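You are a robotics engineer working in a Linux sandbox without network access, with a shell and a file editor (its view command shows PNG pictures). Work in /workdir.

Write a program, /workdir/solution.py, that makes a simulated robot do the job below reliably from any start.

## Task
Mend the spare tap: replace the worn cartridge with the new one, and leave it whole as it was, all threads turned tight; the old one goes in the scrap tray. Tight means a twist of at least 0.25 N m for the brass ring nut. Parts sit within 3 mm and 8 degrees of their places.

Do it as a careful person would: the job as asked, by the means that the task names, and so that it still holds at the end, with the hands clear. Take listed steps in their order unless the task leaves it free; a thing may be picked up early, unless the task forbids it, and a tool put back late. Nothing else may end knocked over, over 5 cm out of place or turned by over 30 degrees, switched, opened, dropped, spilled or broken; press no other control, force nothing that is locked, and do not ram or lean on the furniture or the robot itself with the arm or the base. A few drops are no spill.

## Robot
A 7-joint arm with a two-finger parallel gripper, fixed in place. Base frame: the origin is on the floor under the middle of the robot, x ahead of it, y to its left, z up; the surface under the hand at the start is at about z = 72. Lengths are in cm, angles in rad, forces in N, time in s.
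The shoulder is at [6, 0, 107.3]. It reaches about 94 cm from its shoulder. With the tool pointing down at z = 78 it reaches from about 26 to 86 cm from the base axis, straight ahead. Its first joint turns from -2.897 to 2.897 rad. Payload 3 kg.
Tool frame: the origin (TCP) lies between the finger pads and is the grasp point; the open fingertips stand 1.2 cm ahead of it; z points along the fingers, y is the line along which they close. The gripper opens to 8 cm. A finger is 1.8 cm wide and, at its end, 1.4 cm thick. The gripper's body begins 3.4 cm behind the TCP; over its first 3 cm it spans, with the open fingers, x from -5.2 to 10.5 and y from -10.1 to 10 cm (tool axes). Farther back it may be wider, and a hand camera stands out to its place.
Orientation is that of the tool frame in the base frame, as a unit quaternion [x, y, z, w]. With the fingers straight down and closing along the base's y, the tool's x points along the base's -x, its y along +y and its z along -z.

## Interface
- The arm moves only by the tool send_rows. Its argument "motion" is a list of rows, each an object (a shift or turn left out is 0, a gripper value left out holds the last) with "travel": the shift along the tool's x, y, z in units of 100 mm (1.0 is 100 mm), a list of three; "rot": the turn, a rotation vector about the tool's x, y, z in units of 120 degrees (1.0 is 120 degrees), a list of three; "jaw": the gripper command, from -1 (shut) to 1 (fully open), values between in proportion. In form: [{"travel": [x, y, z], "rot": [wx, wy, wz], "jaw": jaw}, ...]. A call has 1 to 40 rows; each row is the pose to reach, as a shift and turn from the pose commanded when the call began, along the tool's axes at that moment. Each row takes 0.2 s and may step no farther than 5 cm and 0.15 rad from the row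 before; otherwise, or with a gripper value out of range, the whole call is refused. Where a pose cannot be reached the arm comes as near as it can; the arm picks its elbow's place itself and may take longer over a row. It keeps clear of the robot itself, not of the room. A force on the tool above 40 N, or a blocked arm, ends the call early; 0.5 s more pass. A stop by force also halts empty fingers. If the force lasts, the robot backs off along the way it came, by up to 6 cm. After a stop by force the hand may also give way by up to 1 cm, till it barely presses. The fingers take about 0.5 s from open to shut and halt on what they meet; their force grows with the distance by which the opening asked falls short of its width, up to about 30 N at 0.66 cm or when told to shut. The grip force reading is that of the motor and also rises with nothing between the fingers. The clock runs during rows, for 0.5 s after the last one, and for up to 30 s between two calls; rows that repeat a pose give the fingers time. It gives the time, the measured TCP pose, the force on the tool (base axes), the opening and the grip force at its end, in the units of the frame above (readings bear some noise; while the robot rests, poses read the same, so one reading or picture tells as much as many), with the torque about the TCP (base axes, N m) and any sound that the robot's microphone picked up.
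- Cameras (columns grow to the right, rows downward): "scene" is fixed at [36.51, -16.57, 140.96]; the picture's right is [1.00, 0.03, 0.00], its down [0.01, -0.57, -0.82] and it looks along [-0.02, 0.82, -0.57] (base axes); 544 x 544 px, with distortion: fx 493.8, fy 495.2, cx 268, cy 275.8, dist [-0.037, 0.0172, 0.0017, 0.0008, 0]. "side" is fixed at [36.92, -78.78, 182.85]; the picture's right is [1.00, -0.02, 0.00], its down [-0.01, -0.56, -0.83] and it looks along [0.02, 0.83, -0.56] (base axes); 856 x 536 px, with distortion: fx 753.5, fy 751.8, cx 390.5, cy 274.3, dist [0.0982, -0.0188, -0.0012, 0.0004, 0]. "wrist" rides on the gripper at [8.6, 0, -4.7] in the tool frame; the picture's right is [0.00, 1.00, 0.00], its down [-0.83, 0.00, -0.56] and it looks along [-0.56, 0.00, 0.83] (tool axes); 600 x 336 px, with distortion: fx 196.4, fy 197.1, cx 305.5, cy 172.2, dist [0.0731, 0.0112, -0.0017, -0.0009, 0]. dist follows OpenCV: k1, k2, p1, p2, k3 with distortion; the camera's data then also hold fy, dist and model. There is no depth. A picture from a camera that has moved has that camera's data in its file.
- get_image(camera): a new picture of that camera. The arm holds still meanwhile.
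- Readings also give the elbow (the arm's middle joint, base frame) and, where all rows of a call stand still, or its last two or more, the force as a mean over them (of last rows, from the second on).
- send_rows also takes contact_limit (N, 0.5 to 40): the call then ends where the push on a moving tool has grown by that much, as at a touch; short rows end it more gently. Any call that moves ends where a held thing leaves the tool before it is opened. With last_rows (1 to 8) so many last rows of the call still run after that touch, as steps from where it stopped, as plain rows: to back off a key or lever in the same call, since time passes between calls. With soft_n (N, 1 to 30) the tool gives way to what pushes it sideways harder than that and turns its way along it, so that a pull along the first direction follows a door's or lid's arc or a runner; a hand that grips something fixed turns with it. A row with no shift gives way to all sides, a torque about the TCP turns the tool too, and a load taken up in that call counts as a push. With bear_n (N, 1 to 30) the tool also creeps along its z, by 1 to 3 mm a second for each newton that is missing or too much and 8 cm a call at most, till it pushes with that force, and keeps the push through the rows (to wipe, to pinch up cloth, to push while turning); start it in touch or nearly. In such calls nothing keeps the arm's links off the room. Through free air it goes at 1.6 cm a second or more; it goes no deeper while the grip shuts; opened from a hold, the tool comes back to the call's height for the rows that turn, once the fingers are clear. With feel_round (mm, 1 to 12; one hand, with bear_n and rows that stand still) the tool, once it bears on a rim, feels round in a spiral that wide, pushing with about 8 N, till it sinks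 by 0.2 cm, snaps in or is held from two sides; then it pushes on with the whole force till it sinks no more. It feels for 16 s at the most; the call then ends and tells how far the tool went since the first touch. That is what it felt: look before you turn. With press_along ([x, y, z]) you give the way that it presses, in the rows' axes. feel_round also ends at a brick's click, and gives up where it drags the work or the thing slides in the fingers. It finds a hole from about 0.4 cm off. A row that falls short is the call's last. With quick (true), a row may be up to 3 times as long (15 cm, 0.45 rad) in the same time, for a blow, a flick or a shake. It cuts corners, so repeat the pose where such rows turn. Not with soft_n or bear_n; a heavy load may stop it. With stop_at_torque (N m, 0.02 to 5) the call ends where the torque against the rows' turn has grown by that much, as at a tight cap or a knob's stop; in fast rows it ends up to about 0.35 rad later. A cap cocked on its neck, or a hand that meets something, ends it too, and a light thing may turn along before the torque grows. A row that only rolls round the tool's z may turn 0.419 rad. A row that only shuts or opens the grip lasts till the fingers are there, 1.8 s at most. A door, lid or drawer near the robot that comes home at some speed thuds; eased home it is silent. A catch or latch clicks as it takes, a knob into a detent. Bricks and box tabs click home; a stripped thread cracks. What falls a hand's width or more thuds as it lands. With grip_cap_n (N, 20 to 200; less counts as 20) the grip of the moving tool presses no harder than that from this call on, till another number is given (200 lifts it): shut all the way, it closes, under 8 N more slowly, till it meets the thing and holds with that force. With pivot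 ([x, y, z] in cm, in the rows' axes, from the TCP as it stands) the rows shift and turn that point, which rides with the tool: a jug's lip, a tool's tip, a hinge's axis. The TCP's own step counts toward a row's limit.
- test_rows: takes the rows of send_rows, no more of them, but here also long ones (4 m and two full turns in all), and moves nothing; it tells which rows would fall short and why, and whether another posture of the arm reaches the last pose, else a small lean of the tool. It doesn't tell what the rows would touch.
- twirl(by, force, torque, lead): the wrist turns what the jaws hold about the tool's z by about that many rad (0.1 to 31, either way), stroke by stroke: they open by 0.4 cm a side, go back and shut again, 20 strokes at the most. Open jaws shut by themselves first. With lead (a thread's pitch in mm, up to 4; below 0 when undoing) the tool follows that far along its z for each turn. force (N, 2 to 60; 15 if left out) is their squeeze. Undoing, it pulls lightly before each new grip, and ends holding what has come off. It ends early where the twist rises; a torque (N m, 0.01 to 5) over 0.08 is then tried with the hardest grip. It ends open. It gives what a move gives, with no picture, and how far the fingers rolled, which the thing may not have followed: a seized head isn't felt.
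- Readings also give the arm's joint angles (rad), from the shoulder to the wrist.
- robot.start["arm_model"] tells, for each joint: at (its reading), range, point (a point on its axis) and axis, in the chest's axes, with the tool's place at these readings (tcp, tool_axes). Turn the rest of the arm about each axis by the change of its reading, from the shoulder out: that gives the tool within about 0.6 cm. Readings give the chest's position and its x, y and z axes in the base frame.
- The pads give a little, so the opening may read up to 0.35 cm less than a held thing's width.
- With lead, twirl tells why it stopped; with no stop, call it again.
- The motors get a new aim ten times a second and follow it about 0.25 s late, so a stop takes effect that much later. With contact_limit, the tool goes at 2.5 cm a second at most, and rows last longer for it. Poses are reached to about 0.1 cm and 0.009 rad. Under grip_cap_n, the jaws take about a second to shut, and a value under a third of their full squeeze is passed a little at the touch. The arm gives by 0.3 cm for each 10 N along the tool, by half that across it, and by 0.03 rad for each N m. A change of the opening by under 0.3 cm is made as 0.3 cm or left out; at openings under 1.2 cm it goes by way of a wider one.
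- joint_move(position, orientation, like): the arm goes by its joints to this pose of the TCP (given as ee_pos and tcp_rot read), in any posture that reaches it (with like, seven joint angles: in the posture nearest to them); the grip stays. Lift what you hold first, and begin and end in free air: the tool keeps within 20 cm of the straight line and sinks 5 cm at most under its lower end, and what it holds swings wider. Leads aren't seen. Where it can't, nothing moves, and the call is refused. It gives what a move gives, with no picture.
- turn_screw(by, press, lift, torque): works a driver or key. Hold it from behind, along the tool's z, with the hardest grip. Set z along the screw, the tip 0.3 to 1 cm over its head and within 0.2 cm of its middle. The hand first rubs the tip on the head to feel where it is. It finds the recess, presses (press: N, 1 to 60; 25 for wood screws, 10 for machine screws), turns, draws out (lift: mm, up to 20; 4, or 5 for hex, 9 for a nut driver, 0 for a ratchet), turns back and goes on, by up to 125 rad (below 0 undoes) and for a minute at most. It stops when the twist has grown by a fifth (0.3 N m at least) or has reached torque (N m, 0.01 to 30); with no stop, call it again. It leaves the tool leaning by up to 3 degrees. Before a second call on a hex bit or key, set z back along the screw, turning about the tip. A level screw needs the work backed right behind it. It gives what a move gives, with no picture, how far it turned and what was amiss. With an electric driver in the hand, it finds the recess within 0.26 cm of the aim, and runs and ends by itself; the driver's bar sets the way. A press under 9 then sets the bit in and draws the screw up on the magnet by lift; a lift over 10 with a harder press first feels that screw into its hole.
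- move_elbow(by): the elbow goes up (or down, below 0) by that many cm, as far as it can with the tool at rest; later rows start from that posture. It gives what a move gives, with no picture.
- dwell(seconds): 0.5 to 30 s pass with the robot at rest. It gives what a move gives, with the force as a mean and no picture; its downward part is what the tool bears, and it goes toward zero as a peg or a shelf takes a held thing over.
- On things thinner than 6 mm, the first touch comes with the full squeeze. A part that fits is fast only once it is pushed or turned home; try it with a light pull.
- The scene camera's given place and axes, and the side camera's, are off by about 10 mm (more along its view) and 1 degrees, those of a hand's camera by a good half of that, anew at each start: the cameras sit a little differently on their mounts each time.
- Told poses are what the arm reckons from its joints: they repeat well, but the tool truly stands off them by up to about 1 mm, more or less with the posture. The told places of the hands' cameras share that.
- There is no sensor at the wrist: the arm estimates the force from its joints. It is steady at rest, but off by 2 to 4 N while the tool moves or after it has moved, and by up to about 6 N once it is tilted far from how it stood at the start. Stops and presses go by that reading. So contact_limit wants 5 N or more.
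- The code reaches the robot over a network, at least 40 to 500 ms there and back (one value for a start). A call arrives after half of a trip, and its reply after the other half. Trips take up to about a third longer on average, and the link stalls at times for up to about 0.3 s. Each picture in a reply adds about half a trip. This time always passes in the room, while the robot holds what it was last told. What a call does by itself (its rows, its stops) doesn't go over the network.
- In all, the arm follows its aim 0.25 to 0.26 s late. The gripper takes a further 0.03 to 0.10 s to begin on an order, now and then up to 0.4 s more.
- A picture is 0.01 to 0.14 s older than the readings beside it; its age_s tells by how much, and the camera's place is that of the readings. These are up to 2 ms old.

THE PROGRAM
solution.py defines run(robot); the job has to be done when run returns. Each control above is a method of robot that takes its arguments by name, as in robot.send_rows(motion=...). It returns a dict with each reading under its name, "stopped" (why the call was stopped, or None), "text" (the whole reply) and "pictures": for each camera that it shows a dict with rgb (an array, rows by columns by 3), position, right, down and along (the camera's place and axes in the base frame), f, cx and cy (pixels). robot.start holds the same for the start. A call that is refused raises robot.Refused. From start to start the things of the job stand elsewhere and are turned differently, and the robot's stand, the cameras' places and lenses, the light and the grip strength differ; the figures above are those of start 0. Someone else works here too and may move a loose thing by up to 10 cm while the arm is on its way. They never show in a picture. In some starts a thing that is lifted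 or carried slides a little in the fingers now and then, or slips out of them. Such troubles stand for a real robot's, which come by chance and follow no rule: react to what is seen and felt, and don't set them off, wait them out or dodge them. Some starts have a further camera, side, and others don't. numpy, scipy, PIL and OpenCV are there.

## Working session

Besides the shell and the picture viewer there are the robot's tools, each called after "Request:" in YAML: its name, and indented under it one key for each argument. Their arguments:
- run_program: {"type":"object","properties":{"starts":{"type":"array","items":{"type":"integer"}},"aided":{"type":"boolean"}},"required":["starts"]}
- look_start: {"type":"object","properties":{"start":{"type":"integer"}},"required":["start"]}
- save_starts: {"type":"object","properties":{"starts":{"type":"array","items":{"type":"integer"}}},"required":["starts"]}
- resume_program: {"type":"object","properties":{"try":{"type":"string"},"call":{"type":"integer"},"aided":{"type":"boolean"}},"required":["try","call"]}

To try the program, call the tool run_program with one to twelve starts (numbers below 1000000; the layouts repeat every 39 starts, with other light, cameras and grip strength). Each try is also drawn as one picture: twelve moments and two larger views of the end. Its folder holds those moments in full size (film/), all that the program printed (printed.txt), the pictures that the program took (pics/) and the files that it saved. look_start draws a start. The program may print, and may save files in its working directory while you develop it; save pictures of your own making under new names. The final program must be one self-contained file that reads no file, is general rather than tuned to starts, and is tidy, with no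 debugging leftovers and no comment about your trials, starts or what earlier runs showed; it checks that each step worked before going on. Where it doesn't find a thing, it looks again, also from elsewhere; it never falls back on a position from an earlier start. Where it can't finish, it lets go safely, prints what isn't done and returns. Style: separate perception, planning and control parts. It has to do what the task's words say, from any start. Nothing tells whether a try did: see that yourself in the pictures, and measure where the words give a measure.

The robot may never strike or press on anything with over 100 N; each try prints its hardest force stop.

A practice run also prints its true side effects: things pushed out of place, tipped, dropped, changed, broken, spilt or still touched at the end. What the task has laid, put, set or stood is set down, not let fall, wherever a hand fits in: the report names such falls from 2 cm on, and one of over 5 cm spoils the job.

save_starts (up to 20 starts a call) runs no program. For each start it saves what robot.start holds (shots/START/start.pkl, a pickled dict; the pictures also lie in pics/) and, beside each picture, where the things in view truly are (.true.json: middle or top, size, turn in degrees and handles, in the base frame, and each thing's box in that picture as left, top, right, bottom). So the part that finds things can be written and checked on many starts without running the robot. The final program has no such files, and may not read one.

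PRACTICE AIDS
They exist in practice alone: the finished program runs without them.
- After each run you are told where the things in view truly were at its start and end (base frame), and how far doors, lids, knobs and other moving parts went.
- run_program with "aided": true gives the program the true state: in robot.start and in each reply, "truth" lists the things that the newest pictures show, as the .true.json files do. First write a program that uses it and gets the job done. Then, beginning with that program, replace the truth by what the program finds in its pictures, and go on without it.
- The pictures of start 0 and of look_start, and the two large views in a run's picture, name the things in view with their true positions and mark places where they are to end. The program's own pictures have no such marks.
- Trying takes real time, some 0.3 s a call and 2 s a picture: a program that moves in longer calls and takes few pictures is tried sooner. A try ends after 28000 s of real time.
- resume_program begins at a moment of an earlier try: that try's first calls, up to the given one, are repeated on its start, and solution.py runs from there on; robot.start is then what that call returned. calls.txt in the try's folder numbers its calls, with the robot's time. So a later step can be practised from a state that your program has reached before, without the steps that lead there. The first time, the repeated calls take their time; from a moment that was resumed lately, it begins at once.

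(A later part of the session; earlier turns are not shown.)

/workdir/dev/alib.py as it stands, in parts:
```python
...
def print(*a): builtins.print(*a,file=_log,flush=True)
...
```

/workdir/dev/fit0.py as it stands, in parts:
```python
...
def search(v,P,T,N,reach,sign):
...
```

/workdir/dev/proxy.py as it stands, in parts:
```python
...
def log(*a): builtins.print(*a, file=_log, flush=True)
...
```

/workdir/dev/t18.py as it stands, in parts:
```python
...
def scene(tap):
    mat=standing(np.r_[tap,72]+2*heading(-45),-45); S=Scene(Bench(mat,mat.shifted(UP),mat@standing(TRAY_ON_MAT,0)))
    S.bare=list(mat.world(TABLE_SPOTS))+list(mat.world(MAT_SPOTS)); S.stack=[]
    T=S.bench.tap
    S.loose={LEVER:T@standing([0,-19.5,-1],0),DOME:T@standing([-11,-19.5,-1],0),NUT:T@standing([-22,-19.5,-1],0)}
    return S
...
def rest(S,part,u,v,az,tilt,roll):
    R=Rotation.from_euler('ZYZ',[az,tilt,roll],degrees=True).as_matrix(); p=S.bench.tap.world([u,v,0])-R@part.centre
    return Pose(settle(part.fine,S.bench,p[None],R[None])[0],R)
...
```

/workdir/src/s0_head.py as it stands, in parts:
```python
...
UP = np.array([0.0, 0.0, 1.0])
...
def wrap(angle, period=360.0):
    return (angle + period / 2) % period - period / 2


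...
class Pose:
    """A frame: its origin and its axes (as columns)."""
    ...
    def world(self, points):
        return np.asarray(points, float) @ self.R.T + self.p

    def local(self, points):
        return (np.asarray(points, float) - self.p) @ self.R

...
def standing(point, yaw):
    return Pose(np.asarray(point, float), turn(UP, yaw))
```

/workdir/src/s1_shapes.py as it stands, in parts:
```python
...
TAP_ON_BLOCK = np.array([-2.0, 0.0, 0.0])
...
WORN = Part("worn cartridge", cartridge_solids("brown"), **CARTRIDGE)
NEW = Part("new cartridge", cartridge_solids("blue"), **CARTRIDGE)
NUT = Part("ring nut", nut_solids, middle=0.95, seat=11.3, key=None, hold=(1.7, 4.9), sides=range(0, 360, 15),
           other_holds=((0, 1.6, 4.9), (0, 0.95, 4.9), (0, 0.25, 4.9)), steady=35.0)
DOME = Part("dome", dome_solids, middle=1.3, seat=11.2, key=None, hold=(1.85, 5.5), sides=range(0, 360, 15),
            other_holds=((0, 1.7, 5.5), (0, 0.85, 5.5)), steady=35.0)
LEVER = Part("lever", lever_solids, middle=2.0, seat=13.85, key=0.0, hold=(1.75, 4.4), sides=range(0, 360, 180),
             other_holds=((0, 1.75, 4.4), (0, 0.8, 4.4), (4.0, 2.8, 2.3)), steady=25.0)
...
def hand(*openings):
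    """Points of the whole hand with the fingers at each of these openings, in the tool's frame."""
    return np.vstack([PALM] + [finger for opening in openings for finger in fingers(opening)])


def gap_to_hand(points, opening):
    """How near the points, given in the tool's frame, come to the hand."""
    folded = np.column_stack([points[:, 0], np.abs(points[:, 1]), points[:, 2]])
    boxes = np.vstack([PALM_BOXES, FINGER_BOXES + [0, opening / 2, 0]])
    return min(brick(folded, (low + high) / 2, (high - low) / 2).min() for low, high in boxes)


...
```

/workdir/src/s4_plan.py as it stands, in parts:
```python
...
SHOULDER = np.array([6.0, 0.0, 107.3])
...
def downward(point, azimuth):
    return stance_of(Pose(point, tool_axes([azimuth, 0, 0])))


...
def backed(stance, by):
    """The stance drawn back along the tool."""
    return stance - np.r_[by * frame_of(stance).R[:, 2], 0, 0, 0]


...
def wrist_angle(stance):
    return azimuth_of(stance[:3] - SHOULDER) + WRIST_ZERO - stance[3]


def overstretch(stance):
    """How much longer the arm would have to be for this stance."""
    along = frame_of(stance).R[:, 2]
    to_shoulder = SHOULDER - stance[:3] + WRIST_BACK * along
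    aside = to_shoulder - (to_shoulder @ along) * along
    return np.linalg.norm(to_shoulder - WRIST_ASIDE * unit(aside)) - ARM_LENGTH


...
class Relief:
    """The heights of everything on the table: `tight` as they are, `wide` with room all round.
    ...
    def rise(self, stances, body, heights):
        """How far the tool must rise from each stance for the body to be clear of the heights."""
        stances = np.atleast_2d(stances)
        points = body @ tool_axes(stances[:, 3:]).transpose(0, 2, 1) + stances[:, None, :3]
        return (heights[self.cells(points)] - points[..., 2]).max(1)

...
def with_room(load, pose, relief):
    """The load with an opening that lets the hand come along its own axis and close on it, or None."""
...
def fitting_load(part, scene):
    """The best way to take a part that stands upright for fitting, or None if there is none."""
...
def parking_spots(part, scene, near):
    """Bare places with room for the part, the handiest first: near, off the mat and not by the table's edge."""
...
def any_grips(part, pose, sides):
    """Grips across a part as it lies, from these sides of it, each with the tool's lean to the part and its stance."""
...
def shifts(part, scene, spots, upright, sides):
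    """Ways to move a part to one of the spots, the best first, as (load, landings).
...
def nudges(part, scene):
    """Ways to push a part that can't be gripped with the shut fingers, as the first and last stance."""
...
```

View /workdir/runs/053_start135/film.png

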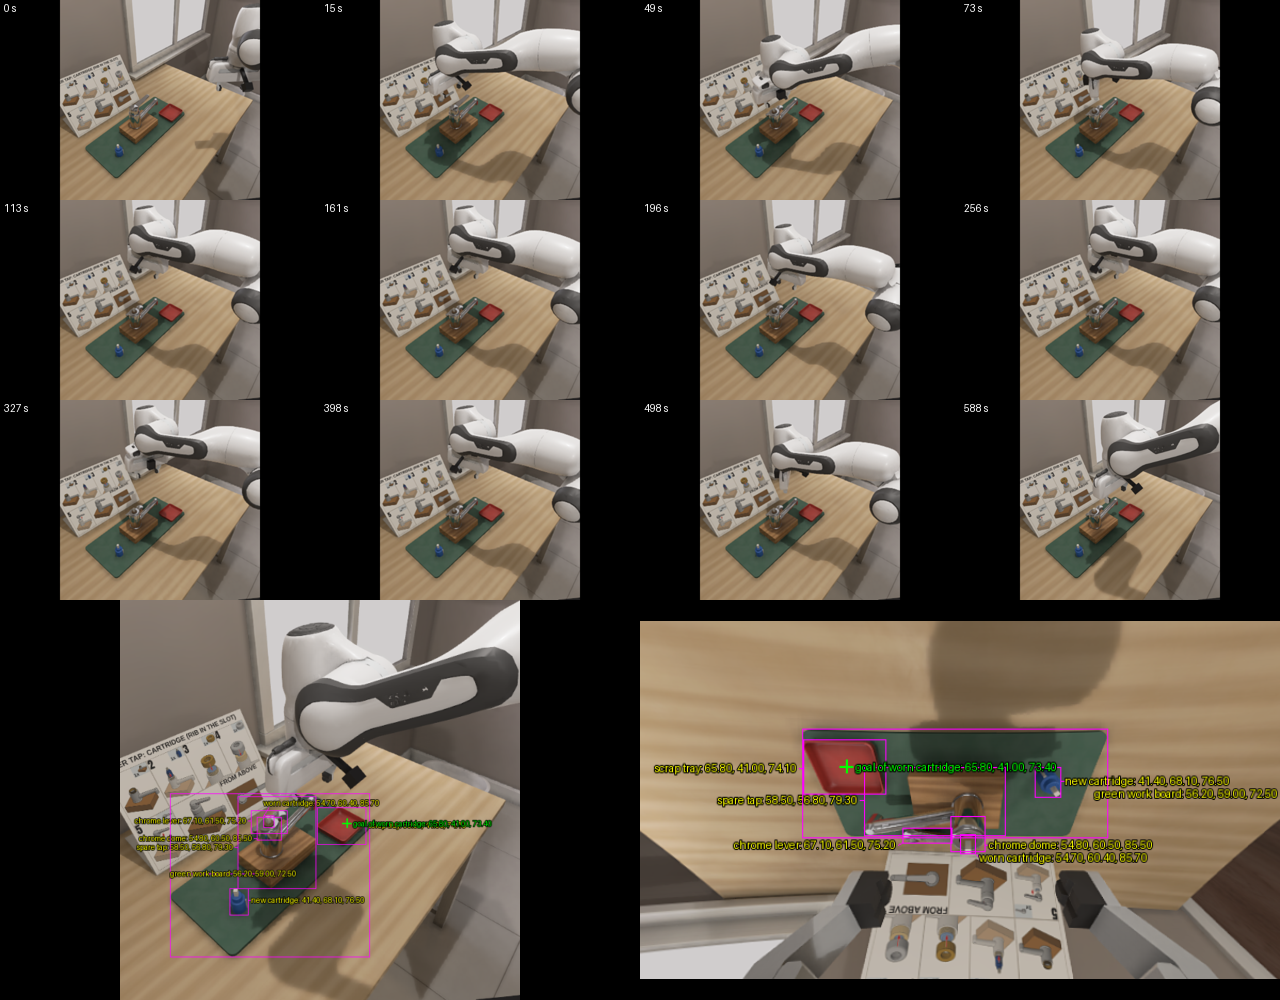

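```bash
cd /workdir && cat src/s4*
```

```text
class Scene:
    """What is known: the bench, the parts on the tap and the poses of the parts that lie about."""

    def __init__(self, bench):
        self.bench = bench
        self.stack = [WORN, NUT, DOME, LEVER]
        self.loose = {}
        self.bare = []
        self.rib_seen = False

    def home(self, part):
        return self.bench.tap @ standing(part.seat * UP, part.key or 0.0)

    def fixtures(self):
        return [self.bench.tap.world(cloud) for cloud in (TAP_BODY, SPOUT, LEAFLET)]

    def clouds(self, without=None):
        poses = {**{part: self.home(part) for part in self.stack}, **self.loose}
        return [pose.world(part.fine.points) for part, pose in poses.items() if part is not without]

    def neighbours(self, part):
        """The other parts that lie within a hand's reach of this one, outside the tray."""
        middle = self.loose[part].world(part.centre)
        return [other for other, pose in self.loose.items() if other is not part and not self.in_tray(other)
                and np.linalg.norm((pose.world(other.coarse.points) - middle)[:, :2], axis=1).min() < 7]

    def in_tray(self, part):
        return part in self.loose and TRAY.inset(self.bench.tray.local(self.loose[part].world(part.centre))) > 1.5


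# ----------------------------------------------------------------------------------------------
# Planning
#
# A stance is a pose of the tool as six numbers: x, y, z, the azimuth of the camera's side of the
# hand, the pitch that lifts the camera, and the roll. A grip is the tool's pose in a part's frame.
# ----------------------------------------------------------------------------------------------

SHOULDER = np.array([6.0, 0.0, 107.3])
WRIST_BACK, WRIST_ASIDE, ARM_LENGTH = 21.0, 8.8, 71.6
WRIST_ZERO, WRIST_LOW, WRIST_HIGH = 184.0, -184.0, 104.0
OPEN = 8.0
CLEARANCE = 2.5
APPROACH = 7.0
GREATEST_DROP = 1.6
TABLE_SPOTS = lattice([-2.0, -13, 9, -24, 20], [-19.5, -27.0], [0.0])
MAT_SPOTS = np.array([[-21.0, -7, 0], [-21, 2, 0], [-17, -8.5, 0]])


def tool_axes(angles):
    return Rotation.from_euler("ZYX", np.multiply(angles, [1, -1, 1]) + [0, 0, 180], degrees=True).as_matrix()


def frame_of(stance):
    return Pose(stance[:3], tool_axes(stance[3:]))


def stance_of(pose, wrist=(WRIST_LOW + WRIST_HIGH) / 2):
    """The stance for a pose, wound so that the wrist's last joint comes nearest to `wrist`."""
    azimuth, pitch, roll = Rotation.from_matrix(pose.R).as_euler("ZYX", degrees=True)
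    near = azimuth_of(pose.p - SHOULDER) + WRIST_ZERO - wrist
    return np.r_[pose.p, near + wrap(azimuth - near), -pitch, wrap(roll - 180)]


def downward(point, azimuth):
    return stance_of(Pose(point, tool_axes([azimuth, 0, 0])))


def overhead(bearing):
    """A stance high over the table, at this bearing from the shoulder."""
    return downward(SHOULDER + 55 * heading(bearing) + 3 * UP, bearing + WRIST_ZERO)


def backed(stance, by):
    """The stance drawn back along the tool."""
    return stance - np.r_[by * frame_of(stance).R[:, 2], 0, 0, 0]


def raised(stance, by):
    return stance + np.r_[by * UP, 0, 0, 0]


def spaced(stances, shift, angle, most=None):
    """Stances evenly along a way, from end to end, at most this far apart or at `most` so many."""
    change = np.abs(np.diff(stances, axis=0))
    steps = np.maximum(np.linalg.norm(change[:, :3], axis=1) / shift, change[:, 3:].sum(1) / angle)
    marks = np.r_[0, np.cumsum(steps + 1e-6)]
    even = np.linspace(0, marks[-1], min(int(np.ceil(marks[-1])) + 1, most or np.inf))
    return np.column_stack([np.interp(even, marks, column) for column in np.transpose(stances)])


def wrist_angle(stance):
    return azimuth_of(stance[:3] - SHOULDER) + WRIST_ZERO - stance[3]


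def overstretch(stance):
    """How much longer the arm would have to be for this stance."""
    along = frame_of(stance).R[:, 2]
    to_shoulder = SHOULDER - stance[:3] + WRIST_BACK * along
    aside = to_shoulder - (to_shoulder @ along) * along
    return np.linalg.norm(to_shoulder - WRIST_ASIDE * unit(aside)) - ARM_LENGTH


def reachable(stance, spare=0.5):
    return overstretch(stance) < -spare and WRIST_LOW < wrist_angle(stance) < WRIST_HIGH


def approachable(stance, spare):
    """Whether the arm gets along the tool's axis to a stance with this much length to spare."""
    return reachable(stance, spare) and reachable(backed(stance, APPROACH), spare)


def drawn_in(stance):
    """The stance, brought towards the robot as far as needed to reach it."""
    for _ in range(3):
        stance = stance - np.r_[max(overstretch(stance), 0) * heading(azimuth_of(stance[:3] - SHOULDER)), 0, 0, 0]
    return stance


class Relief:
    """The heights of everything on the table: `tight` as they are, `wide` with room all round.

    `gaps` tells how far it is from each place to the nearest thing that stands there.
    """

    CELL, HALF = 0.25, 60.0

    def __init__(self, scene, without=None):
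        self.frame = scene.bench.mat
        steps = span(self.HALF, self.CELL)
        heights = scene.bench.ground(self.frame.world(lattice(steps, steps, [0.0]))).reshape(len(steps), -1)
        points = np.vstack(scene.fixtures() + scene.clouds(without))
        np.maximum.at(heights, self.cells(points), points[:, 2])
        self.tight, self.wide = (cv2.dilate(heights, disc(size)) for size in (5, 15))
        self.gaps = self.CELL * cv2.distanceTransform((heights < MAT_Z + 0.5).astype(np.uint8), cv2.DIST_L2, 5)

    def cells(self, points):
        local = np.clip(self.frame.local(points)[..., :2], -self.HALF, self.HALF)
        index = np.rint((local + self.HALF) / self.CELL).astype(int)
        return index[..., 0], index[..., 1]

    def rise(self, stances, body, heights):
        """How far the tool must rise from each stance for the body to be clear of the heights."""
        stances = np.atleast_2d(stances)
        points = body @ tool_axes(stances[:, 3:]).transpose(0, 2, 1) + stances[:, None, :3]
        return (heights[self.cells(points)] - points[..., 2]).max(1)

    def route(self, start, goal, opening, load):
        """Stances that lead from `start` to over `goal`, clear of everything; a load is kept low.

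        The hand stands upright for any larger turn, which keeps the wrist from its limits.
        """
        body, level = hand(opening), max(start[2], goal[2])
        if load:
            body, level = np.vstack([body, load.points]), min(start[2], goal[2])
        corners = [start, goal]
        if abs(goal[3] - start[3]) > 30:
            corners[1:1] = [np.r_[stance[:4], 0, 0] for stance in corners]
        way = spaced(corners, 1.0, 4.0)
        way[:, 2] = level
        way = np.vstack([way, goal])
        for _ in range(2):
            way = np.array([drawn_in(stance) for stance in way])
            way[:, 2] += np.maximum(self.rise(way, body, self.wide) + CLEARANCE, 0)
        way[:-1, 2] = maximum_filter1d(way[:-1, 2], 3)
        return way


@dataclass(eq=False)
class Load:
    """A part and how the fingers take it: the grip, its width there and the opening to come in with."""

    part: Part
    grip: Pose
    width: float
    opening: float = OPEN

    @property
    def points(self):
        return self.grip.local(self.part.coarse.points)


def opening_for(width):
    return min(width + 3.1, OPEN)


def with_room(load, pose, relief):
    """The load with an opening that lets the hand come along its own axis and close on it, or None."""
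    stance, points = stance_of(pose @ load.grip), load.grip.local(load.part.fine.points)
    backs = np.linspace(0, APPROACH, 5)
    if gap_to_hand(points, load.width + 0.7) < 0.05:
        return None
    for opening in (opening_for(load.width), load.width + 1.4):
        if (relief.rise([backed(stance, by) for by in backs], hand(opening, load.width), relief.tight).max() <= 0
                and min(gap_to_hand(points + by * UP, opening) for by in backs) > 0.25):
            return replace(load, opening=opening)
    return None


def fitting_load(part, scene):
    """The best way to take a part that stands upright for fitting, or None if there is none."""
    pose, (height, width) = scene.loose[part], part.hold
    if pose.tilt > 5:
        return None
    options = []
    for side in part.sides:
        grip = Pose(height * UP, tool_axes([side, 0, 0]))
        pick, fit = stance_of(pose @ grip), fitting_stance(part, grip, scene)
        if reachable(pick) and abs(wrist_angle(fit)) < 125:
            turned = 0 if part.keyed else abs(wrap(side))
            options.append((abs(wrist_angle(pick)) + abs(wrist_angle(fit)) + 2 * turned, side, grip))
    relief = Relief(scene, part)
    loads = (with_room(Load(part, grip, width), pose, relief) for *_, grip in sorted(options))
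    return next(filter(None, loads), None)


def fitting_stance(part, grip, scene):
    """Where the tool stands when the part, held in this grip, is home."""
    home = scene.home(part)
    if not part.keyed:
        home = standing(home.p, scene.bench.tap.yaw - 90 - grip.yaw)
    return stance_of(home @ grip)


def parking_spots(part, scene, near):
    """Bare places with room for the part, the handiest first: near, off the mat and not by the table's edge."""
    def cost(spot):
        depth = scene.bench.mat.local(spot)[1]
        return np.linalg.norm((spot - near)[:2]) + 15 * (depth > -12) + 30 * (depth < -22)

    others = np.vstack(scene.clouds(part) + scene.fixtures()[:2])
    return sorted((spot for spot in scene.bare if reachable(downward(spot + 4 * UP, 0), 2.0)
                   and np.linalg.norm((others - spot)[:, :2], axis=1).min() > part.radius + 3.5), key=cost)


def tray_spots(scene):
    return list(scene.bench.tray.world([[0, 0, 0], [0, -1, 0], [1, -1, 0], [0, -2, 0]]))


@dataclass
class Landing:
    """Where to let a part go: the stance, the part's pose there and how far it is off the ground."""

    stance: np.ndarray
    pose: Pose
    drop: float


def landings(load, pitch, azimuths, spots, scene, relief):
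    """Ways to set down a held part with the tool at this pitch, in the order of the spots."""
    points, body = load.points, hand(opening_for(load.width), load.width)
    for spot, azimuth in product(spots, azimuths):
        axes = tool_axes([azimuth, pitch, 0])
        point = spot - axes @ load.grip.local(load.part.centre)
        stance = stance_of(Pose(at_height(point, scene.bench.ground(spot) - (points @ axes[2]).min()), axes))
        on_the_level = relief.rise(stance, points, relief.tight)[0] < 0.05
        drop = max(relief.rise(stance, body, relief.tight)[0] + 0.1, 0)
        stance = raised(stance, drop)
        if on_the_level and drop < GREATEST_DROP and approachable(stance, 1 + abs(pitch) / 20):
            yield Landing(stance, frame_of(stance) @ load.grip.inverse(), drop)


def any_grips(part, pose, sides):
    """Grips across a part as it lies, from these sides of it, each with the tool's lean to the part and its stance."""
    leans = np.arange(-180, 180, 7.5)
    for (x, height, width), side in product(part.other_holds, sides):
        for lean, axes in zip(leans, tool_axes(lattice([side], leans, [0]))):
            grip = Pose(np.array([x, 0, height]), axes)
            tool = pose @ grip
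            if tool.R[2, 2] < -0.35 and abs(tool.R[2, 1]) < 0.45 and approachable(stance := stance_of(tool), 0.2):
                yield Load(part, grip, width), lean, stance


def tilt_cost(part, before, after):
    """How good it is to leave a part at this tilt; None if it would be no use."""
    if after <= part.steady:
        return 60 * after / part.steady
    if before > 115 and 75 <= after <= 92:
        return 200 + abs(after - 85)
    return 400 + abs(after - before) if abs(after - before) < 16 else None


def leads_on(pose):
    """Whether a part left like this points where the wrist can go to stand it up."""
    return not 60 < pose.tilt < 120 or -140 < wrist_angle(downward(pose.p, azimuth_of(pose.R[:, 2]))) < 80


def shifts(part, scene, spots, upright, sides):
    """Ways to move a part to one of the spots, the best first, as (load, landings).

    If it is to be `upright`, the hand pitches between taking it and setting it down. One that
    lies on its head gets only as far as its side in one go.
    """
    pose, relief = scene.loose[part], Relief(scene, part)
    pitches = np.arange(-30, 86, 7.5)
    ups = tool_axes(lattice([0], pitches, [0]))[:, 2]
    options = []
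    for load, lean, pick in any_grips(part, pose, sides):
        effort = 0.5 * abs(pick[4]) + 3 * abs(pick[5]) + 0.05 * abs(wrist_angle(pick))
        effort += np.sum((load.grip.p - part.centre) ** 2) + 3 * max(overstretch(pick) + 6, 0)
        heights = load.points @ ups.T
        for pitch, top_heavy in zip(pitches, heights.mean(0) - heights.min(0)):
            tilt = abs(wrap(pitch - lean))
            cost = tilt_cost(part, pose.tilt, tilt) if upright else 3 * min(tilt, abs(tilt - 90))
            if cost is not None:
                cost += effort + 10 * top_heavy + 0.3 * abs(pitch) + 2 * max(pitch - 60, 0)
                options.append((cost, load, pitch))
    roomy = {}
    for _, load, pitch in sorted(options, key=lambda option: option[0]):
        if load not in roomy:
            roomy[load] = with_room(load, pose, relief)
        if roomy[load]:
            turns = [15, 180, -15, 45] if pitch > 10 else [-90, -45, -135, 180, 0, 45]
            found = landings(load, pitch, scene.bench.mat.yaw + np.array(turns), spots, scene, relief)
            found = list(islice((each for each in found if leads_on(each.pose) or not upright), 15))
            if found:
                yield roomy[load], sorted(found, key=lambda landing: round(landing.drop, 1))[:4]


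def pushes(points, bench, relief):
    """Level shifts that take these points into the open and within reach, the best first."""
    def gaps(push):
        return relief.gaps[relief.cells(points + push)]

    def worth(push):
        strain = overstretch(downward(points.mean(0) + push + 2 * UP, 0))
        return min(gaps(push).min(), 5) + min(gaps(push).mean(), 7) - max(strain + 6, 0)

    def free(push):
        narrowest = min(gaps(share * push).min() for share in np.linspace(0.1, 1, 10))
        return (narrowest >= min(gaps(0).min() - 0.3, 0.5) and bench.within(points + push, 5).all()
                and bench.ground(points + push).mean() < bench.ground(points).mean() + 0.05)

    options = (length * heading(azimuth) for length in (3, 6, 9) for azimuth in range(0, 360, 15))
    return sorted(filter(free, options), key=worth, reverse=True)


def nudges(part, scene):
    """Ways to push a part that can't be gripped with the shut fingers, as the first and last stance."""
    pose, relief, body = scene.loose[part], Relief(scene, part), hand(0)
    points, middle = pose.world(part.coarse.points), pose.world(part.centre)
    backs = np.linspace(0, APPROACH, 5)
    for push in pushes(points, scene.bench, relief):
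        way = unit(push)
        in_line = points[np.abs((points - middle) @ np.cross(UP, way)) < 1.5]
        rear = at_height(middle - ((middle - in_line) @ way).max() * way, points[:, 2].min() + 1.5)
        for pitch, lead, side in product((0, 20, -20, 40), (1.7, 2.4, 3.3), (0, 180, 90, -90, 45, -45, 135, -135)):
            first = stance_of(Pose(rear - lead * way, tool_axes([azimuth_of(way) + side, pitch, 0])))
            along = first + np.outer(np.linspace(0, 1, 8), np.r_[push + 0.5 * way, 0, 0, 0])
            lift = relief.rise([*along, *(backed(first, by) for by in backs)], body, relief.tight).max() + 0.2
            first, last = raised(first, lift), raised(along[-1], lift)
            if (lift < 1.4 and first[2] < in_line[:, 2].max() + 0.4 and approachable(first, 0.7) and reachable(last)
                    and min(gap_to_hand(frame_of(first).local(points) + by * UP, 0) for by in backs) > 0.3):
                yield first, last
                break
```

```bash
cd /workdir && ls dev/*.py | tr '\n' ' '; cat > dev/falls.py <<'EOF'
import re,glob,sys
for r in sorted(glob.glob('runs/0[2-9]*_start*')):
    try: L=open(r+'/log.txt').read().splitlines()
    except Exception: continue
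    at=None
    for l in L:
        if 'left the tool' in l or 'DROP' in l:
            m=re.search(r'\[\s*(-?[\d.]+)\s+(-?[\d.]+)\s+(-?[\d.]+)\s*\]',l)
            if m: at=[float(x) for x in m.groups()]+['D' if 'DROP' in l else 'R']
        elif at and '## locate' in l:
            m=re.search(r'locate (.*?) at \[\s*(-?[\d.]+)\s+(-?[\d.]+)\s+(-?[\d.]+)\s*\] yaw (-?\d+) tilt (\d+)',l)
            if at[2]>84: print(r[5:], at[3], 'from (%.0f %.0f %.0f)'%tuple(at[:3]), '%s to (%.0f %.0f %.0f) tilt %s'%(m.group(1),*map(float,m.groups()[1:4]),m.group(6)) if m else l.strip()[:40])
            at=None
EOF
python dev/falls.py | cut -c1-100
```

```text
dev/a1.py dev/a2.py dev/alib.py dev/ba.py dev/col.py dev/dl.py dev/drop.py dev/e1.py dev/e10.py dev/e11.py dev/e12.py dev/e13.py dev/e14.py dev/e15.py dev/e16.py dev/e17.py dev/e2.py dev/e3.py dev/e4.py dev/e5.py dev/e6.py dev/e7.py dev/e8.py dev/e9.py dev/ed.py dev/exp_head.py dev/fit0.py dev/keep_solution.py dev/ld.py dev/mont.py dev/ov0.py dev/ov1.py dev/ov2.py dev/proxy.py dev/t1.py dev/t10.py dev/t11.py dev/t12.py dev/t13.py dev/t14.py dev/t15.py dev/t16.py dev/t17.py dev/t18.py dev/t19.py dev/t2.py dev/t20.py dev/t21.py dev/t22.py dev/t23.py dev/t24.py dev/t3.py dev/t30.py dev/t31.py dev/t32.py dev/t33.py dev/t4.py dev/t5.py dev/t6.py dev/t7.py dev/t8.py dev/t9.py dev/unused.py dev/us.py dev/xlib.py 028_start40 R from (-9 -3 86) new cartridge to (-10 -3 0) tilt 0
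029_start53 R from (0 -0 93) ## locate ring nut not loose rib False 2
037_start75 R from (-3 -3 93) ## locate ring nut not loose rib True 2.
037_start75 R from (-10 -1 86) new cartridge to (-11 -1 0) tilt 0
038_start77 R from (-11 -0 85) new cartridge to (-13 -1 0) tilt 0
038_start81 R from (10 -9 86) worn cartridge to (7 -10 0) tilt 0
038_start81 R from (-10 -3 86) new cartridge to (-11 -4 0) tilt 0
038_start83 R from (-10 -4 86) new cartridge to (-10 -5 0) tilt 0
039_start63 R from (-1 -1 94) ## locate dome not loose rib True 3.9s
039_start63 R from (-10 -2 85) new cartridge to (-11 -2 0) tilt 0
039_start88 R from (2 -6 87) ring nut to (4 -11 2) tilt 175
040_start88 R from (-7 -9 86) lever to (-9 -8 0) tilt 0
041_start101 R from (-15 5 86) new cartridge to (-16 5 0) tilt 0
042_start114 R from (-9 -0 87) new cartridge to (-10 -0 0) tilt 0
042_start115 R from (-6 -10 88) ## locate dome not loose rib True 3.9s
042_start118 R from (-11 -9 86) ring nut to (-11 -10 0) tilt 0
046_start128 R from (0 -13 87) lever to (-0 -11 0) tilt 0
046_start130 R from (-8 -1 86) new cartridge to (-10 -1 0) tilt 0
053_start135 R from (0 -3 93) lever to (12 9 0) tilt 0
053_start140 R from (-7 -12 87) dome to (-8 -18 -1) tilt 0
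053_start141 R from (-10 -2 86) new cartridge to (-11 -2 0) tilt 0
053_start146 R from (-10 -2 86) new cartridge to (-12 -2 0) tilt 0
```

```bash
cd /workdir && cat dev/t33.py; cat dev/drop.py; sed -n 1,75p src/s3*
```

```text
from t18 import *
def best(S,sides,leans):
    P=S.loose[NEW]; relief=Relief(S,NEW); out=[]
    for (x,h,w) in NEW.other_holds[1:]:
        for side in sides:
            for lean in leans:
                grip=Pose(np.array([x,0,h]),tool_axes([side,lean,0])); st=stance_of(P@grip)
                if overstretch(st)<-0.2 and approachable(st,0.2):
                    ok=with_room(Load(NEW,grip,w),P,relief)
                    if ok: out.append((h,round(wrap(st[3]-azimuth_of(P.p-SHOULDER))),round(st[4])))
    return out
for tap,uvs in (([51.3,64],((-11,4.3),(-9,4),(-11,6),(-9,6),(-11,8))),([47.7,67.5],((-11,4),(-9,4),(-11,6))),([54.8,60.5],((-9,6),(-11,8)))):
    S=scene(tap); T=S.bench.tap
    for u,v in uvs:
        S.loose[NEW]=T@standing([u,v,0],0); o=best(S,np.arange(0,360,4),np.arange(-40,76,4))
        print(tap,u,v,len(o),o[::max(len(o)//5,1)])


# ---- development: deliberate drops ----
DROP_RATE, DROP_MAX = 0.3, 3
_ga = Proxy.__getattr__
def _getattr(s, name):
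    call = _ga(s, name)
    if name != 'send_rows': return call
    if 'dice' not in s.__dict__: s.dice = np.random.default_rng(int(abs(s.start['ee_pos'][0] * 1e4) + np.sum(s.start['pictures']['wrist']['rgb'][::50, ::50], dtype=int))); s.drops = 0
    def wrapped(**kw):
        rows = kw['motion']
        if s.job.arm.load and len(rows) > 12 and len(kw) == 1 and abs(rows[-1]['travel'][0]) + abs(rows[-1]['travel'][1]) > 0.3 and s.drops < DROP_MAX and s.dice.random() < DROP_RATE:
            k = int(s.dice.integers(1, len(rows))); s.drops += 1
            log('      !!!! DROP', s.job.arm.load.part.name, 'row', k, 'of', len(rows))
            call(motion=rows[:k] + [dict(rows[k], jaw=min(s.job.arm.opening + 1.0, 8) / 4 - 1)] + [rows[k]] * 4)
            return call(motion=[{'jaw': -1}] * 3)
        return call(**kw)
    return wrapped
Proxy.__getattr__ = _getattr

class Bench:
    """Where the mat, the tap's block and the tray stand."""

    def __init__(self, mat, block, tray):
        self.mat, self.block, self.tray = mat, block, tray

    @property
    def tap(self):
        return Pose(self.block.world(TAP_ON_BLOCK), self.block.R)

    def within(self, points, margin=0.0):
        """Whether points lie over the stretch of table in front of the leaflet, by this margin."""
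        return (np.abs(self.mat.local(points)[..., :2] - WORK_MIDDLE) < WORK_HALF - margin).all(-1)

    def ground(self, points, margin=0.0):
        """Height of what lies under the points, with every step widened by `margin`."""
        height = np.where(MAT.inset(self.mat.local(points)) > -margin, MAT_Z, TABLE_Z)
        in_tray = TRAY.inset(self.tray.local(points))
        height = np.where(in_tray > -margin, MAT_Z + TRAY.height, height)
        height = np.where(in_tray > TRAY_WALL + margin, TRAY_FLOOR_Z, height)
        return np.where(BLOCK.inset(self.block.local(points)) > -margin, BLOCK_TOP_Z, height)


@dataclass
class Sighting:
    """A part's pose as fitted to views, with its mark and the area of it that they bear out."""

    part: Part
    pose: Pose
    mark: float
    support: float

    @property
    def credible(self):
        return self.support > (0.3 if blends_in(self.part, self.pose) else 1.5)


def blends_in(part, pose):
    """The worn cartridge has the colour of the block; on it, little but its stem stands out."""
    return part is WORN and pose.world(part.centre)[2] > BLOCK_TOP_Z


def covered(view, solids):
    """Mask of the pixels that these convex clouds of points cover."""
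    mask = np.zeros(view.redness.shape, np.uint8)
    for points in solids:
        points = points[view.pose.local(points)[:, 2] > 1.0]
        if len(points) > 2:
            cv2.fillConvexPoly(mask, cv2.convexHull(np.rint(view.project(points)).astype(np.int32)), 1)
    return cv2.dilate(mask, np.ones((3, 3))) > 0


def wood_colour(view, mat):
    """Redness and blueness of the table in front of the mat."""
    pixels = view.project(mat.world(lattice(span(24, 2), [-14, -16, -18], [0])))
    return np.median(lookup(np.dstack([view.redness, view.blueness]), pixels[view.shows(pixels)]), 0)


def is_bare(views, wood, spot):
    """Whether some view shows nothing but table round this spot."""
    for view in views:
        pixels = view.project(spot + lattice(span(4, 1), span(4, 1), [0]))
        colours = lookup(np.dstack([view.redness, view.blueness]), pixels)
        if view.shows(pixels).all() and (np.abs(colours - wood).max(1) < 0.12).mean() > 0.95:
            return True
    return False


def grade_colours(view, wood, bench, clutter):
    """Notes in the view how well each pixel fits each material, from -1 to 1.

    Colours are taken relative to `wood`, that of the table. `clutter` lists known things that
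    could be mistaken for the part.
    """
```

```bash
cd /workdir && cat dev/t18.py | head -30; sed -n 75,240p src/s3*
```

```text
import sys,glob,time
exec(''.join(open(f).read() for f in sorted(glob.glob('/workdir/src/s[0-4]*.py'))))
np.set_printoptions(precision=1,suppress=True,linewidth=200)
def scene(tap):
    mat=standing(np.r_[tap,72]+2*heading(-45),-45); S=Scene(Bench(mat,mat.shifted(UP),mat@standing(TRAY_ON_MAT,0)))
    S.bare=list(mat.world(TABLE_SPOTS))+list(mat.world(MAT_SPOTS)); S.stack=[]
    T=S.bench.tap
    S.loose={LEVER:T@standing([0,-19.5,-1],0),DOME:T@standing([-11,-19.5,-1],0),NUT:T@standing([-22,-19.5,-1],0)}
    return S
def show(S,part,tag):
    t0=time.time(); g=fitting_grip(part,S); T=S.bench.tap
    if g is not None: print(tag,'fit grip az',stance_of(S.loose[part]@g)[3].round(),'fit',fitting_stance(part,g,S)[3].round()); return
    o=next(shifts(part,S,parking_spots(part,S,S.loose[part].p),True),None)
    if o is None: print(tag,'NONE %.1fs'%(time.time()-t0)); return
    l,L=o; L=L[0]; print(tag,'hold',l.grip.p[2],'pick',stance_of(S.loose[part]@l.grip)[3:],'land',T.local(L.pose.p)[:2],L.stance[3:],'tilt %.0f drop %.1f'%(L.pose.tilt,L.drop),'%.1fs'%(time.time()-t0))
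def rest(S,part,u,v,az,tilt,roll):
    R=Rotation.from_euler('ZYZ',[az,tilt,roll],degrees=True).as_matrix(); p=S.bench.tap.world([u,v,0])-R@part.centre
    return Pose(settle(part.fine,S.bench,p[None],R[None])[0],R)
if __name__=='__main__':
  for tap in ([47.7,67.5],[47.7,46.3]):
    S=scene(tap)
    for u,v,y in((-16.5,0,-60),(-11,-3,32),(-11,4,0),(-18,4,20)):
        S.loose[NEW]=S.bench.tap@standing([u,v,0],y+45); show(S,NEW,'new %d %d'%(u,v))
    del S.loose[NEW]
    for part,tilt,roll in((NEW,90,0),(NUT,180,0),(DOME,90,0),(LEVER,90,90),(LEVER,23,0),(LEVER,162,0)):
        for u,v,az in((-14,-6,30),(8,-9,200),(3,-26,100)):
            old=S.loose.get(part); S.loose[part]=rest(S,part,u,v,az,tilt,roll); show(S,part,'%s t%d @%d,%d az%d'%(part.name[:5],tilt,u,v,az))
            if old: S.loose[part]=old
            else: del S.loose[part]
    """
    cm = view.focal[0] / (view.pose.p[2] - TABLE_Z)
    red, blue = view.redness - wood[0], view.blueness - wood[1]
    lit = soft(view.rgb[..., 1] - 22, 8)
    grey = soft(blue - 0.1, 0.04) * soft(0.42 - blue, 0.08) * soft(red + 0.27, 0.05) * soft(0.06 - red, 0.05)
    wide = cv2.morphologyEx((grey > 0.3).astype(np.uint8), cv2.MORPH_OPEN, np.ones(disc(6 * cm).shape))
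    grey = grey * (1 - cv2.dilate(wide, disc(cm)))
    scale = soft(-red - 0.05, 0.02) * soft(red + 0.2, 0.05) * soft(0.17 - blue, 0.04)
    brown = soft(red - 0.05, 0.03) * soft(0.35 - red, 0.05) * soft(blue + 0.3, 0.05)
    brown = np.where(covered(view, [bench.block.world(BLOCK.corners())]), 0.5, brown)
    brown = cv2.medianBlur(np.maximum(brown, scale).astype(np.float32), 3)
    brown = cv2.morphologyEx(brown, cv2.MORPH_CLOSE, disc(0.7 * cm))
    grades = {"chrome": (2 * grey - 1) * lit, "white": 2 * grey * lit - 1, "brown": 2 * brown - 1,
              "brass": 2 * soft(-blue - 0.28, 0.08) - 1, "blue": 2 * soft(blue - 0.42, 0.12) - 1}
    hidden = covered(view, clutter + view.fingers)
    view.grades = {name: np.where(hidden & (name != "blue"), -0.2, grade).astype(np.float32)
                   for name, grade in grades.items()}


def agreement(skin, views, places, turns):
    """For many poses: the area of a part whose colour the views bear out, and its area in sight.

    Chrome counts only where it mirrors what is above it; elsewhere it looks like the table.
    """
    points, normals, turns = (a.astype(np.float32) for a in (skin.points, skin.normals, turns))
    world = points @ turns.transpose(0, 2, 1) + places[:, None].astype(np.float32)
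    open_upwards = turns[:, 2, 2:] < 0
    support = area = 0.0
    for view in views:
        eye = np.einsum("nij,ni->nj", turns, view.pose.p - places).astype(np.float32)
        sight = unit(eye[:, None] - points)
        facing = np.einsum("nki,ki->nk", sight, normals)
        weight = np.maximum(facing, 0) * skin.clear(sight) * skin.weight * (~skin.inner | open_upwards)
        if "chrome" in skin.materials:
            mirrored = 2 * facing * (turns[:, 2] @ normals.T) - np.einsum("nki,ni->nk", sight, turns[:, 2])
            weight = weight * soft(mirrored + 2 * skin.inner, 0.2)
        pixels = view.project(world)
        for index, name in enumerate(skin.materials):
            made_of = skin.material == index
            support = support + (weight[:, made_of] * lookup(view.grades[name], pixels[:, made_of])).sum(1)
        area = area + weight.sum(1)
    return support / len(views), area / len(views)


def settle(skin, bench, places, turns):
    """The places, raised or lowered till the part rests on what is under it."""
    world = skin.points @ turns.transpose(0, 2, 1) + places[:, None]
    return places + UP * (bench.ground(world, -0.4) - world[..., 2]).max(1)[:, None]


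def climb(rate, middles, turns, shift, twist, rounds, brood=24):
    """Improves each of some poses by trying ever smaller random changes; the best comes first."""
    dice = np.random.default_rng(0)
    each = np.arange(len(middles))
    for scale in np.geomspace(1, 0.12, rounds):
        change = dice.normal(size=(len(each), brood, 6)) * scale * np.r_[shift, np.radians(twist)]
        change *= dice.random(change.shape) < 0.6
        change[:, 0] = 0
        moved = middles[:, None] + change[..., :3]
        twists = Rotation.from_rotvec(change[..., 3:].reshape(-1, 3)).as_matrix()
        turned = twists.reshape(-1, brood, 3, 3) @ turns[:, None]
        marks = rate(moved.reshape(-1, 3), turned.reshape(-1, 3, 3)).reshape(-1, brood)
        pick = marks.argmax(1)
        middles, turns, marks = moved[each, pick], turned[each, pick], marks[each, pick]
    order = np.argsort(-marks)
    return middles[order], turns[order]


def spots(part, views, bench, around, reach, count):
    """The likeliest places for the middle of a part, from where the views show its colour."""
    steps = span(reach, 0.5)
    cells = lattice(steps, steps, [0.0]) + at_height(around, 0)
    cells[:, 2] = bench.ground(cells) + 2.2
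    plan = np.mean([lookup(v.grades[part.fine.materials[0]], v.project(cells)) for v in views], 0)
    plan = np.where(bench.within(cells), plan, -1.0).reshape(len(steps), -1)
    plan = cv2.filter2D(plan, -1, disc(9) / disc(9).sum(), borderType=cv2.BORDER_CONSTANT).ravel()
    found = []
    for _ in range(count):
        found.append(cells[plan.argmax()])
        plan[np.linalg.norm(cells[:, :2] - found[-1][:2], axis=1) < 3.0] = -np.inf
    return np.array(found)


def fit_pose(part, views, bench, middles, turns, twist):
    """The resting pose that the views bear out best, starting from the given ones.

    A dome looks much the same from both ends, so it pays for surface that isn't borne out.
    """
    def places(skin, middles, turns):
        return settle(skin, bench, middles - turns @ part.centre, turns)

    def rater(skin):
        def rate(middles, turns):
            support, area = agreement(skin, views, places(skin, middles, turns), turns)
            return support - area / 3 if part is DOME else support
        return rate

    rough, exact = rater(part.coarse), rater(part.fine)
    marks = np.concatenate([rough(middles[i:i + 500], turns[i:i + 500]) for i in range(0, len(turns), 500)])
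    chosen = []
    for i in np.argsort(-marks):
        apart = np.linalg.norm(middles[chosen] - middles[i], axis=1)
        apart += 4 * np.linalg.norm(turns[chosen] - turns[i], axis=(1, 2))
        if len(chosen) < 12 and (apart > 2.5).all():
            chosen.append(i)
    middles, turns = climb(rough, middles[chosen], turns[chosen], [0.8, 0.8, 0], twist, 12)
    middles, turns = climb(exact, middles[:2], turns[:2], [0.15, 0.15, 0], np.divide(twist, 4), 8)
    place = places(part.fine, middles[:1], turns[:1])
    support = agreement(part.fine, views, place, turns[:1])[0]
    return Sighting(part, Pose(place[0], turns[0]), exact(middles[:1], turns[:1])[0], support[0])


def find_among(part, views, bench, middles, turns, twist):
    """Fits a part, starting from every one of these middles with every one of these turns."""
    return fit_pose(part, views, bench, np.repeat(middles, len(turns), 0), np.tile(turns, (len(middles), 1, 1)), twist)


def find_upright(part, views, bench, around, reach):
    yaws = turn(UP, np.arange(0, 360, 15.0) if part.keyed else [0.0])
    return find_among(part, views, bench, spots(part, views, bench, around, reach, 4), yaws, [0, 0, 12 * part.keyed])


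def find_fallen(part, views, bench, around, reach):
    leans = [(azimuth, tilt) for tilt in np.arange(0, 181, 22.5)
             for azimuth in np.linspace(0, 360, 1 + int(15 * np.sin(np.radians(tilt))), endpoint=False)]
    rolls = np.arange(0, 360, 20.0 if part is LEVER else 60.0) if part.keyed else [0.0]
    turns = Rotation.from_euler("ZYZ", [(*lean, roll) for lean in leans for roll in rolls], degrees=True)
    return find_among(part, views, bench, spots(part, views, bench, around, reach, 3), turns.as_matrix(), [14, 14, 14])


def find_part(part, views, bench, around, reach):
    """A part in any attitude; it is taken to stand upright unless the views speak against that."""
    upright, fallen = (find(part, views, bench, around, reach) for find in (find_upright, find_fallen))
    if fallen.pose.tilt < 10 or upright.mark > fallen.mark - 0.08 * abs(fallen.mark):
        return upright
    return fallen


def find_again(part, view, bench, pose):
    """A part near the pose that it is thought to have."""
    return fit_pose(part, [view], bench, pose.world([part.centre]), pose.R[None], [0, 0, 6 * (part is LEVER)])


def find_rib(views, foot):
    """Azimuth of the pale rib on the upright blue cartridge, or None if no view shows it."""
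    azimuths = np.arange(0, 360, 2.0)
    out = turn(UP, azimuths)[:, :, 0]
    points = foot + 1.9 * out[:, None] + np.outer(np.linspace(0.7, 2.9, 8), UP)
    pale = weight = 0.0
    for view in views:
        pixels = view.project(points)
        colour = lookup(view.rgb, pixels)
        bright = np.log(colour[..., 0] + 6).mean(1)
        facing = np.maximum(out @ unit(view.pose.p - foot - 2 * UP) - 0.1, 0) * view.shows(pixels).all(1)
        pale = pale + facing * (bright - np.maximum(np.roll(bright, 10), np.roll(bright, -10)))
        weight = weight + facing
    pale = gaussian_filter1d(pale / (weight + 0.05), 1.5, mode="wrap")
    return azimuths[pale.argmax()] if pale.max() > 0.33 else None
```

```bash
cd /workdir/dev && cat > t34.py <<'EOF'
from t18 import *
import sys
def status(S,part):
    if S.loose[part].tilt<5 and fitting_load(part,S): return 'F'
    sp=parking_spots(part,S,S.loose[part].p)
    if next(shifts(part,S,sp,True,range(0,360,15)),None): return 'g'
    if next(nudges(part,S),None): return 'n'
    return '.'
def swung(S,a):
    T=S.bench.tap@standing([0,0,0],a); S.bench.block=Pose(T.world(-TAP_ON_BLOCK),T.R)
if __name__=='__main__':
  for tap in eval(sys.argv[1]):
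    for part,tilt,roll,az,stack in((LEVER,0,0,135,[WORN,NUT,DOME]),(DOME,0,0,0,[WORN,NUT]),(NUT,180,0,0,[WORN]),(NEW,90,0,-45,[])):
      for a in (0,-25):
        row=''
        for v in (9.3,12):
          for u in (-12,-6,0,6,12,18):
            S=scene(tap); S.loose={}; S.stack=stack
            S.loose[part]=rest(S,part,u,v,az,tilt,roll); swung(S,a)
            row+=status(S,part)
          row+=' '
        print(tap,part.name[:5].ljust(5),'%3d'%a,row,flush=True)
EOF
export OMP_NUM_THREADS=1; (timeout 560 python t34.py "[[54.8,60.5]]" > /tmp/a.txt &  timeout 560 python t34.py "[[47.7,56.5]]" > /tmp/b.txt; wait); cat /tmp/a.txt /tmp/b.txt
```

```text
[54.8, 60.5] lever   0 ...... ...... 
[54.8, 60.5] lever -25 ...... ...... 
[54.8, 60.5] dome    0 ...... ...... 
[54.8, 60.5] dome  -25 ...... ...... 
[54.8, 60.5] ring    0 ...... ...... 
[54.8, 60.5] ring  -25 ...... ...... 
[54.8, 60.5] new c   0 ...... ...... 
[54.8, 60.5] new c -25 ...... ...... 
[47.7, 56.5] lever   0 ...... ...... 
[47.7, 56.5] lever -25 n..... ...... 
[47.7, 56.5] dome    0 ...... ...... 
[47.7, 56.5] dome  -25 ng.... g..... 
[47.7, 56.5] ring    0 ...... ...... 
[47.7, 56.5] ring  -25 ...... g..... 
[47.7, 56.5] new c   0 ...... ...... 
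[47.7, 56.5] new c -25 n..... ...... 
```

```bash
cd /workdir && ls shots | wc -l; python - <<'EOF'
import json,glob,numpy as np
rows=[]
for d in sorted(glob.glob('shots/*'),key=lambda s:int(s.split('/')[1])):
    T={}
    for f in glob.glob(d+'/pics/*.true.json')+glob.glob(d+'/*.true.json'):
        j=json.load(open(f)); j=j['things'] if isinstance(j,dict) else j
        for t in j: T[t['name']]=t
    if 'tap leaflet' in T and 'chrome dome' in T:
        l=T['tap leaflet']; c=np.array(l['centre'])-T['chrome dome']['centre']
        rows.append((d[6:],round((c[0]-c[1])/2**.5,1),round((c[0]+c[1])/2**.5,1),l['centre'][2],l['yaw'],l.get('tilt'),l.get('size')))
    elif not rows: print(d,list(T))
for r in rows[:45]: print(r)
EOF
grep -h -o "tap leaflet middle[^;]*" -r runs/*/printed.txt | head -3
```

```text
40
shots/0 ['new cartridge', 'chrome dome', 'chrome lever', 'scrap tray']
shots/1 ['new cartridge', 'chrome dome', 'chrome lever', 'scrap tray']
shots/2 ['new cartridge', 'chrome dome', 'chrome lever', 'scrap tray']
shots/3 ['new cartridge', 'chrome dome', 'chrome lever', 'scrap tray']
shots/4 ['new cartridge', 'chrome dome', 'chrome lever', 'scrap tray']
shots/5 ['new cartridge', 'chrome dome', 'chrome lever', 'scrap tray']
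shots/6 ['new cartridge', 'chrome dome', 'chrome lever', 'scrap tray']
shots/7 ['new cartridge', 'chrome dome', 'chrome lever', 'scrap tray']
shots/8 ['new cartridge', 'chrome dome', 'chrome lever', 'scrap tray', 'spare tap', 'green work board']
shots/9 ['new cartridge', 'chrome dome', 'chrome lever', 'scrap tray', 'spare tap', 'green work board']
shots/10 ['new cartridge', 'chrome dome', 'chrome lever', 'scrap tray']
shots/11 ['new cartridge', 'chrome dome', 'chrome lever', 'scrap tray']
shots/12 ['new cartridge', 'chrome dome', 'chrome lever', 'scrap tray']
shots/13 ['new cartridge', 'chrome dome', 'chrome lever', 'scrap tray']
shots/14 ['new cartridge', 'chrome dome', 'chrome lever', 'scrap tray']
shots/15 ['new cartridge', 'chrome dome', 'chrome lever', 'scrap tray']
shots/16 ['new cartridge', 'chrome dome', 'chrome lever', 'scrap tray']
shots/17 ['new cartridge', 'chrome dome', 'chrome lever', 'scrap tray']
shots/18 ['new cartridge', 'chrome dome', 'chrome lever', 'scrap tray']
shots/19 ['new cartridge', 'chrome dome', 'chrome lever', 'scrap tray', 'spare tap']
shots/20 ['new cartridge', 'chrome dome', 'chrome lever', 'scrap tray']
shots/21 ['new cartridge', 'chrome dome', 'chrome lever', 'scrap tray', 'spare tap', 'green work board']
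shots/22 ['new cartridge', 'chrome dome', 'chrome lever', 'scrap tray']
shots/23 ['new cartridge', 'chrome dome', 'chrome lever', 'scrap tray']
shots/24 ['new cartridge', 'chrome dome', 'chrome lever', 'scrap tray']
shots/25 ['new cartridge', 'chrome dome', 'chrome lever', 'scrap tray']
shots/26 ['new cartridge', 'chrome dome', 'chrome lever', 'scrap tray']
shots/27 ['new cartridge', 'chrome dome', 'chrome lever', 'scrap tray']
shots/28 ['new cartridge', 'chrome dome', 'chrome lever', 'scrap tray']
shots/29 ['new cartridge', 'chrome dome', 'chrome lever', 'scrap tray']
shots/30 ['new cartridge', 'chrome dome', 'chrome lever', 'scrap tray']
shots/31 ['new cartridge', 'chrome dome', 'chrome lever', 'scrap tray']
shots/32 ['new cartridge', 'chrome dome', 'chrome lever', 'scrap tray']
shots/33 ['new cartridge', 'chrome dome', 'chrome lever', 'scrap tray']
shots/34 ['new cartridge', 'chrome dome', 'chrome lever', 'scrap tray']
shots/35 ['new cartridge', 'chrome dome', 'chrome lever', 'scrap tray']
shots/36 ['new cartridge', 'chrome dome', 'chrome lever', 'scrap tray', 'spare tap', 'green work board']
shots/37 ['new cartridge', 'chrome dome', 'chrome lever', 'scrap tray']
shots/38 ['new cartridge', 'chrome dome', 'chrome lever', 'scrap tray']
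shots/39 ['new cartridge', 'chrome dome', 'chrome lever', 'scrap tray', 'spare tap', 'green work board']
```

```bash
cd /workdir/dev && cat > t35.py <<'EOF'
from t34 import *
S=scene([47.7,56.5]); S.loose={}; S.stack=[WORN,NUT]; part=DOME
for u,v in ((-12,9.3),(-6,9.3),(18,9.3),(12,9.3),(-12,6),(20,6)):
    S.loose[part]=rest(S,part,u,v,0,0,0); P=S.loose[part]
    G=list(any_grips(part,P,range(0,360,15))); R=Relief(S,part)
    print(u,v,'dist %.1f'%np.linalg.norm((P.p-SHOULDER)[:2]),'over %.1f'%overstretch(downward(P.p+1.7*UP,0)),'grips',len(G),'roomy',sum(bool(with_room(l,P,R)) for l,_,_ in G))
    best=[]
    for l,lean,st in G:
        r=R.rise([backed(st,by) for by in np.linspace(0,7,5)],hand(l.width+1.4,l.width),R.tight).max()
        gp=gap_to_hand(l.grip.local(part.fine.points),l.width+.7)
        best.append((round(r,1),round(gp,2),round(wrap(st[3]+45)),round(st[4]),round(wrist_angle(st))))
    print('   ',sorted(best)[:6])
EOF
OMP_NUM_THREADS=1 python t35.py
```

```text
-12 9.3 dist 81.9 over 2.4 grips 218 roomy 0
    [(np.float64(0.3), np.float64(0.35), -90, -15, 20), (np.float64(0.4), np.float64(0.35), -75, -15, 5), (np.float64(1.1), np.float64(0.35), 45, 53, -115), (np.float64(1.2), np.float64(0.35), -90, -15, 20), (np.float64(1.3), np.float64(0.35), -75, -15, 5), (np.float64(1.4), np.float64(0.35), 45, 45, -115)]
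-6 9.3 dist 80.4 over 1.0 grips 272 roomy 0
    [(np.float64(2.6), np.float64(0.35), -90, -8, 16), (np.float64(3.5), np.float64(0.35), -90, -8, 16), (np.float64(4.1), np.float64(0.35), -90, -15, 16), (np.float64(4.7), np.float64(0.35), 105, 15, -179), (np.float64(5.0), np.float64(0.35), -90, -15, 16), (np.float64(5.3), np.float64(0.35), -105, -8, 31)]
18 9.3 dist 79.1 over -0.4 grips 364 roomy 0
    [(np.float64(0.0), np.float64(0.35), -75, -8, -16), (np.float64(0.9), np.float64(0.35), -75, -8, -16), (np.float64(1.0), np.float64(0.35), -75, 0, -16), (np.float64(1.8), np.float64(0.35), -75, 0, -16), (np.float64(2.7), np.float64(0.35), -75, -15, -16), (np.float64(3.6), np.float64(0.35), -75, -15, -16)]
12 9.3 dist 78.8 over -0.7 grips 358 roomy 0
    [(np.float64(4.1), np.float64(0.35), 90, 15, -177), (np.float64(4.7), np.float64(0.35), 90, 22, -177), (np.float64(5.0), np.float64(0.35), 90, 15, -177), (np.float64(5.3), np.float64(0.35), -120, 0, 33), (np.float64(5.6), np.float64(0.35), 90, 22, -177), (np.float64(5.9), np.float64(0.35), -105, 0, 18)]
-12 6 dist 78.7 over -0.7 grips 356 roomy 7
    [(np.float64(-0.5), np.float64(0.35), -60, 0, -9), (np.float64(-0.3), np.float64(0.35), 30, 53, -99), (np.float64(-0.2), np.float64(0.35), 30, 30, -99), (np.float64(-0.2), np.float64(0.35), 30, 37, -99), (np.float64(-0.2), np.float64(0.35), 30, 45, -99), (np.float64(-0.1), np.float64(0.35), -150, -22, 81)]
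20 6 dist 76.0 over -3.4 grips 462 roomy 1
    [(np.float64(-0.4), np.float64(0.35), -90, 7, -3), (np.float64(0.4), np.float64(0.35), -90, 7, -3), (np.float64(1.1), np.float64(0.35), -90, 0, -3), (np.float64(1.7), np.float64(0.35), 165, 38, 102), (np.float64(1.8), np.float64(0.35), -90, -8, -3), (np.float64(1.9), np.float64(0.35), -90, 0, -3)]
```

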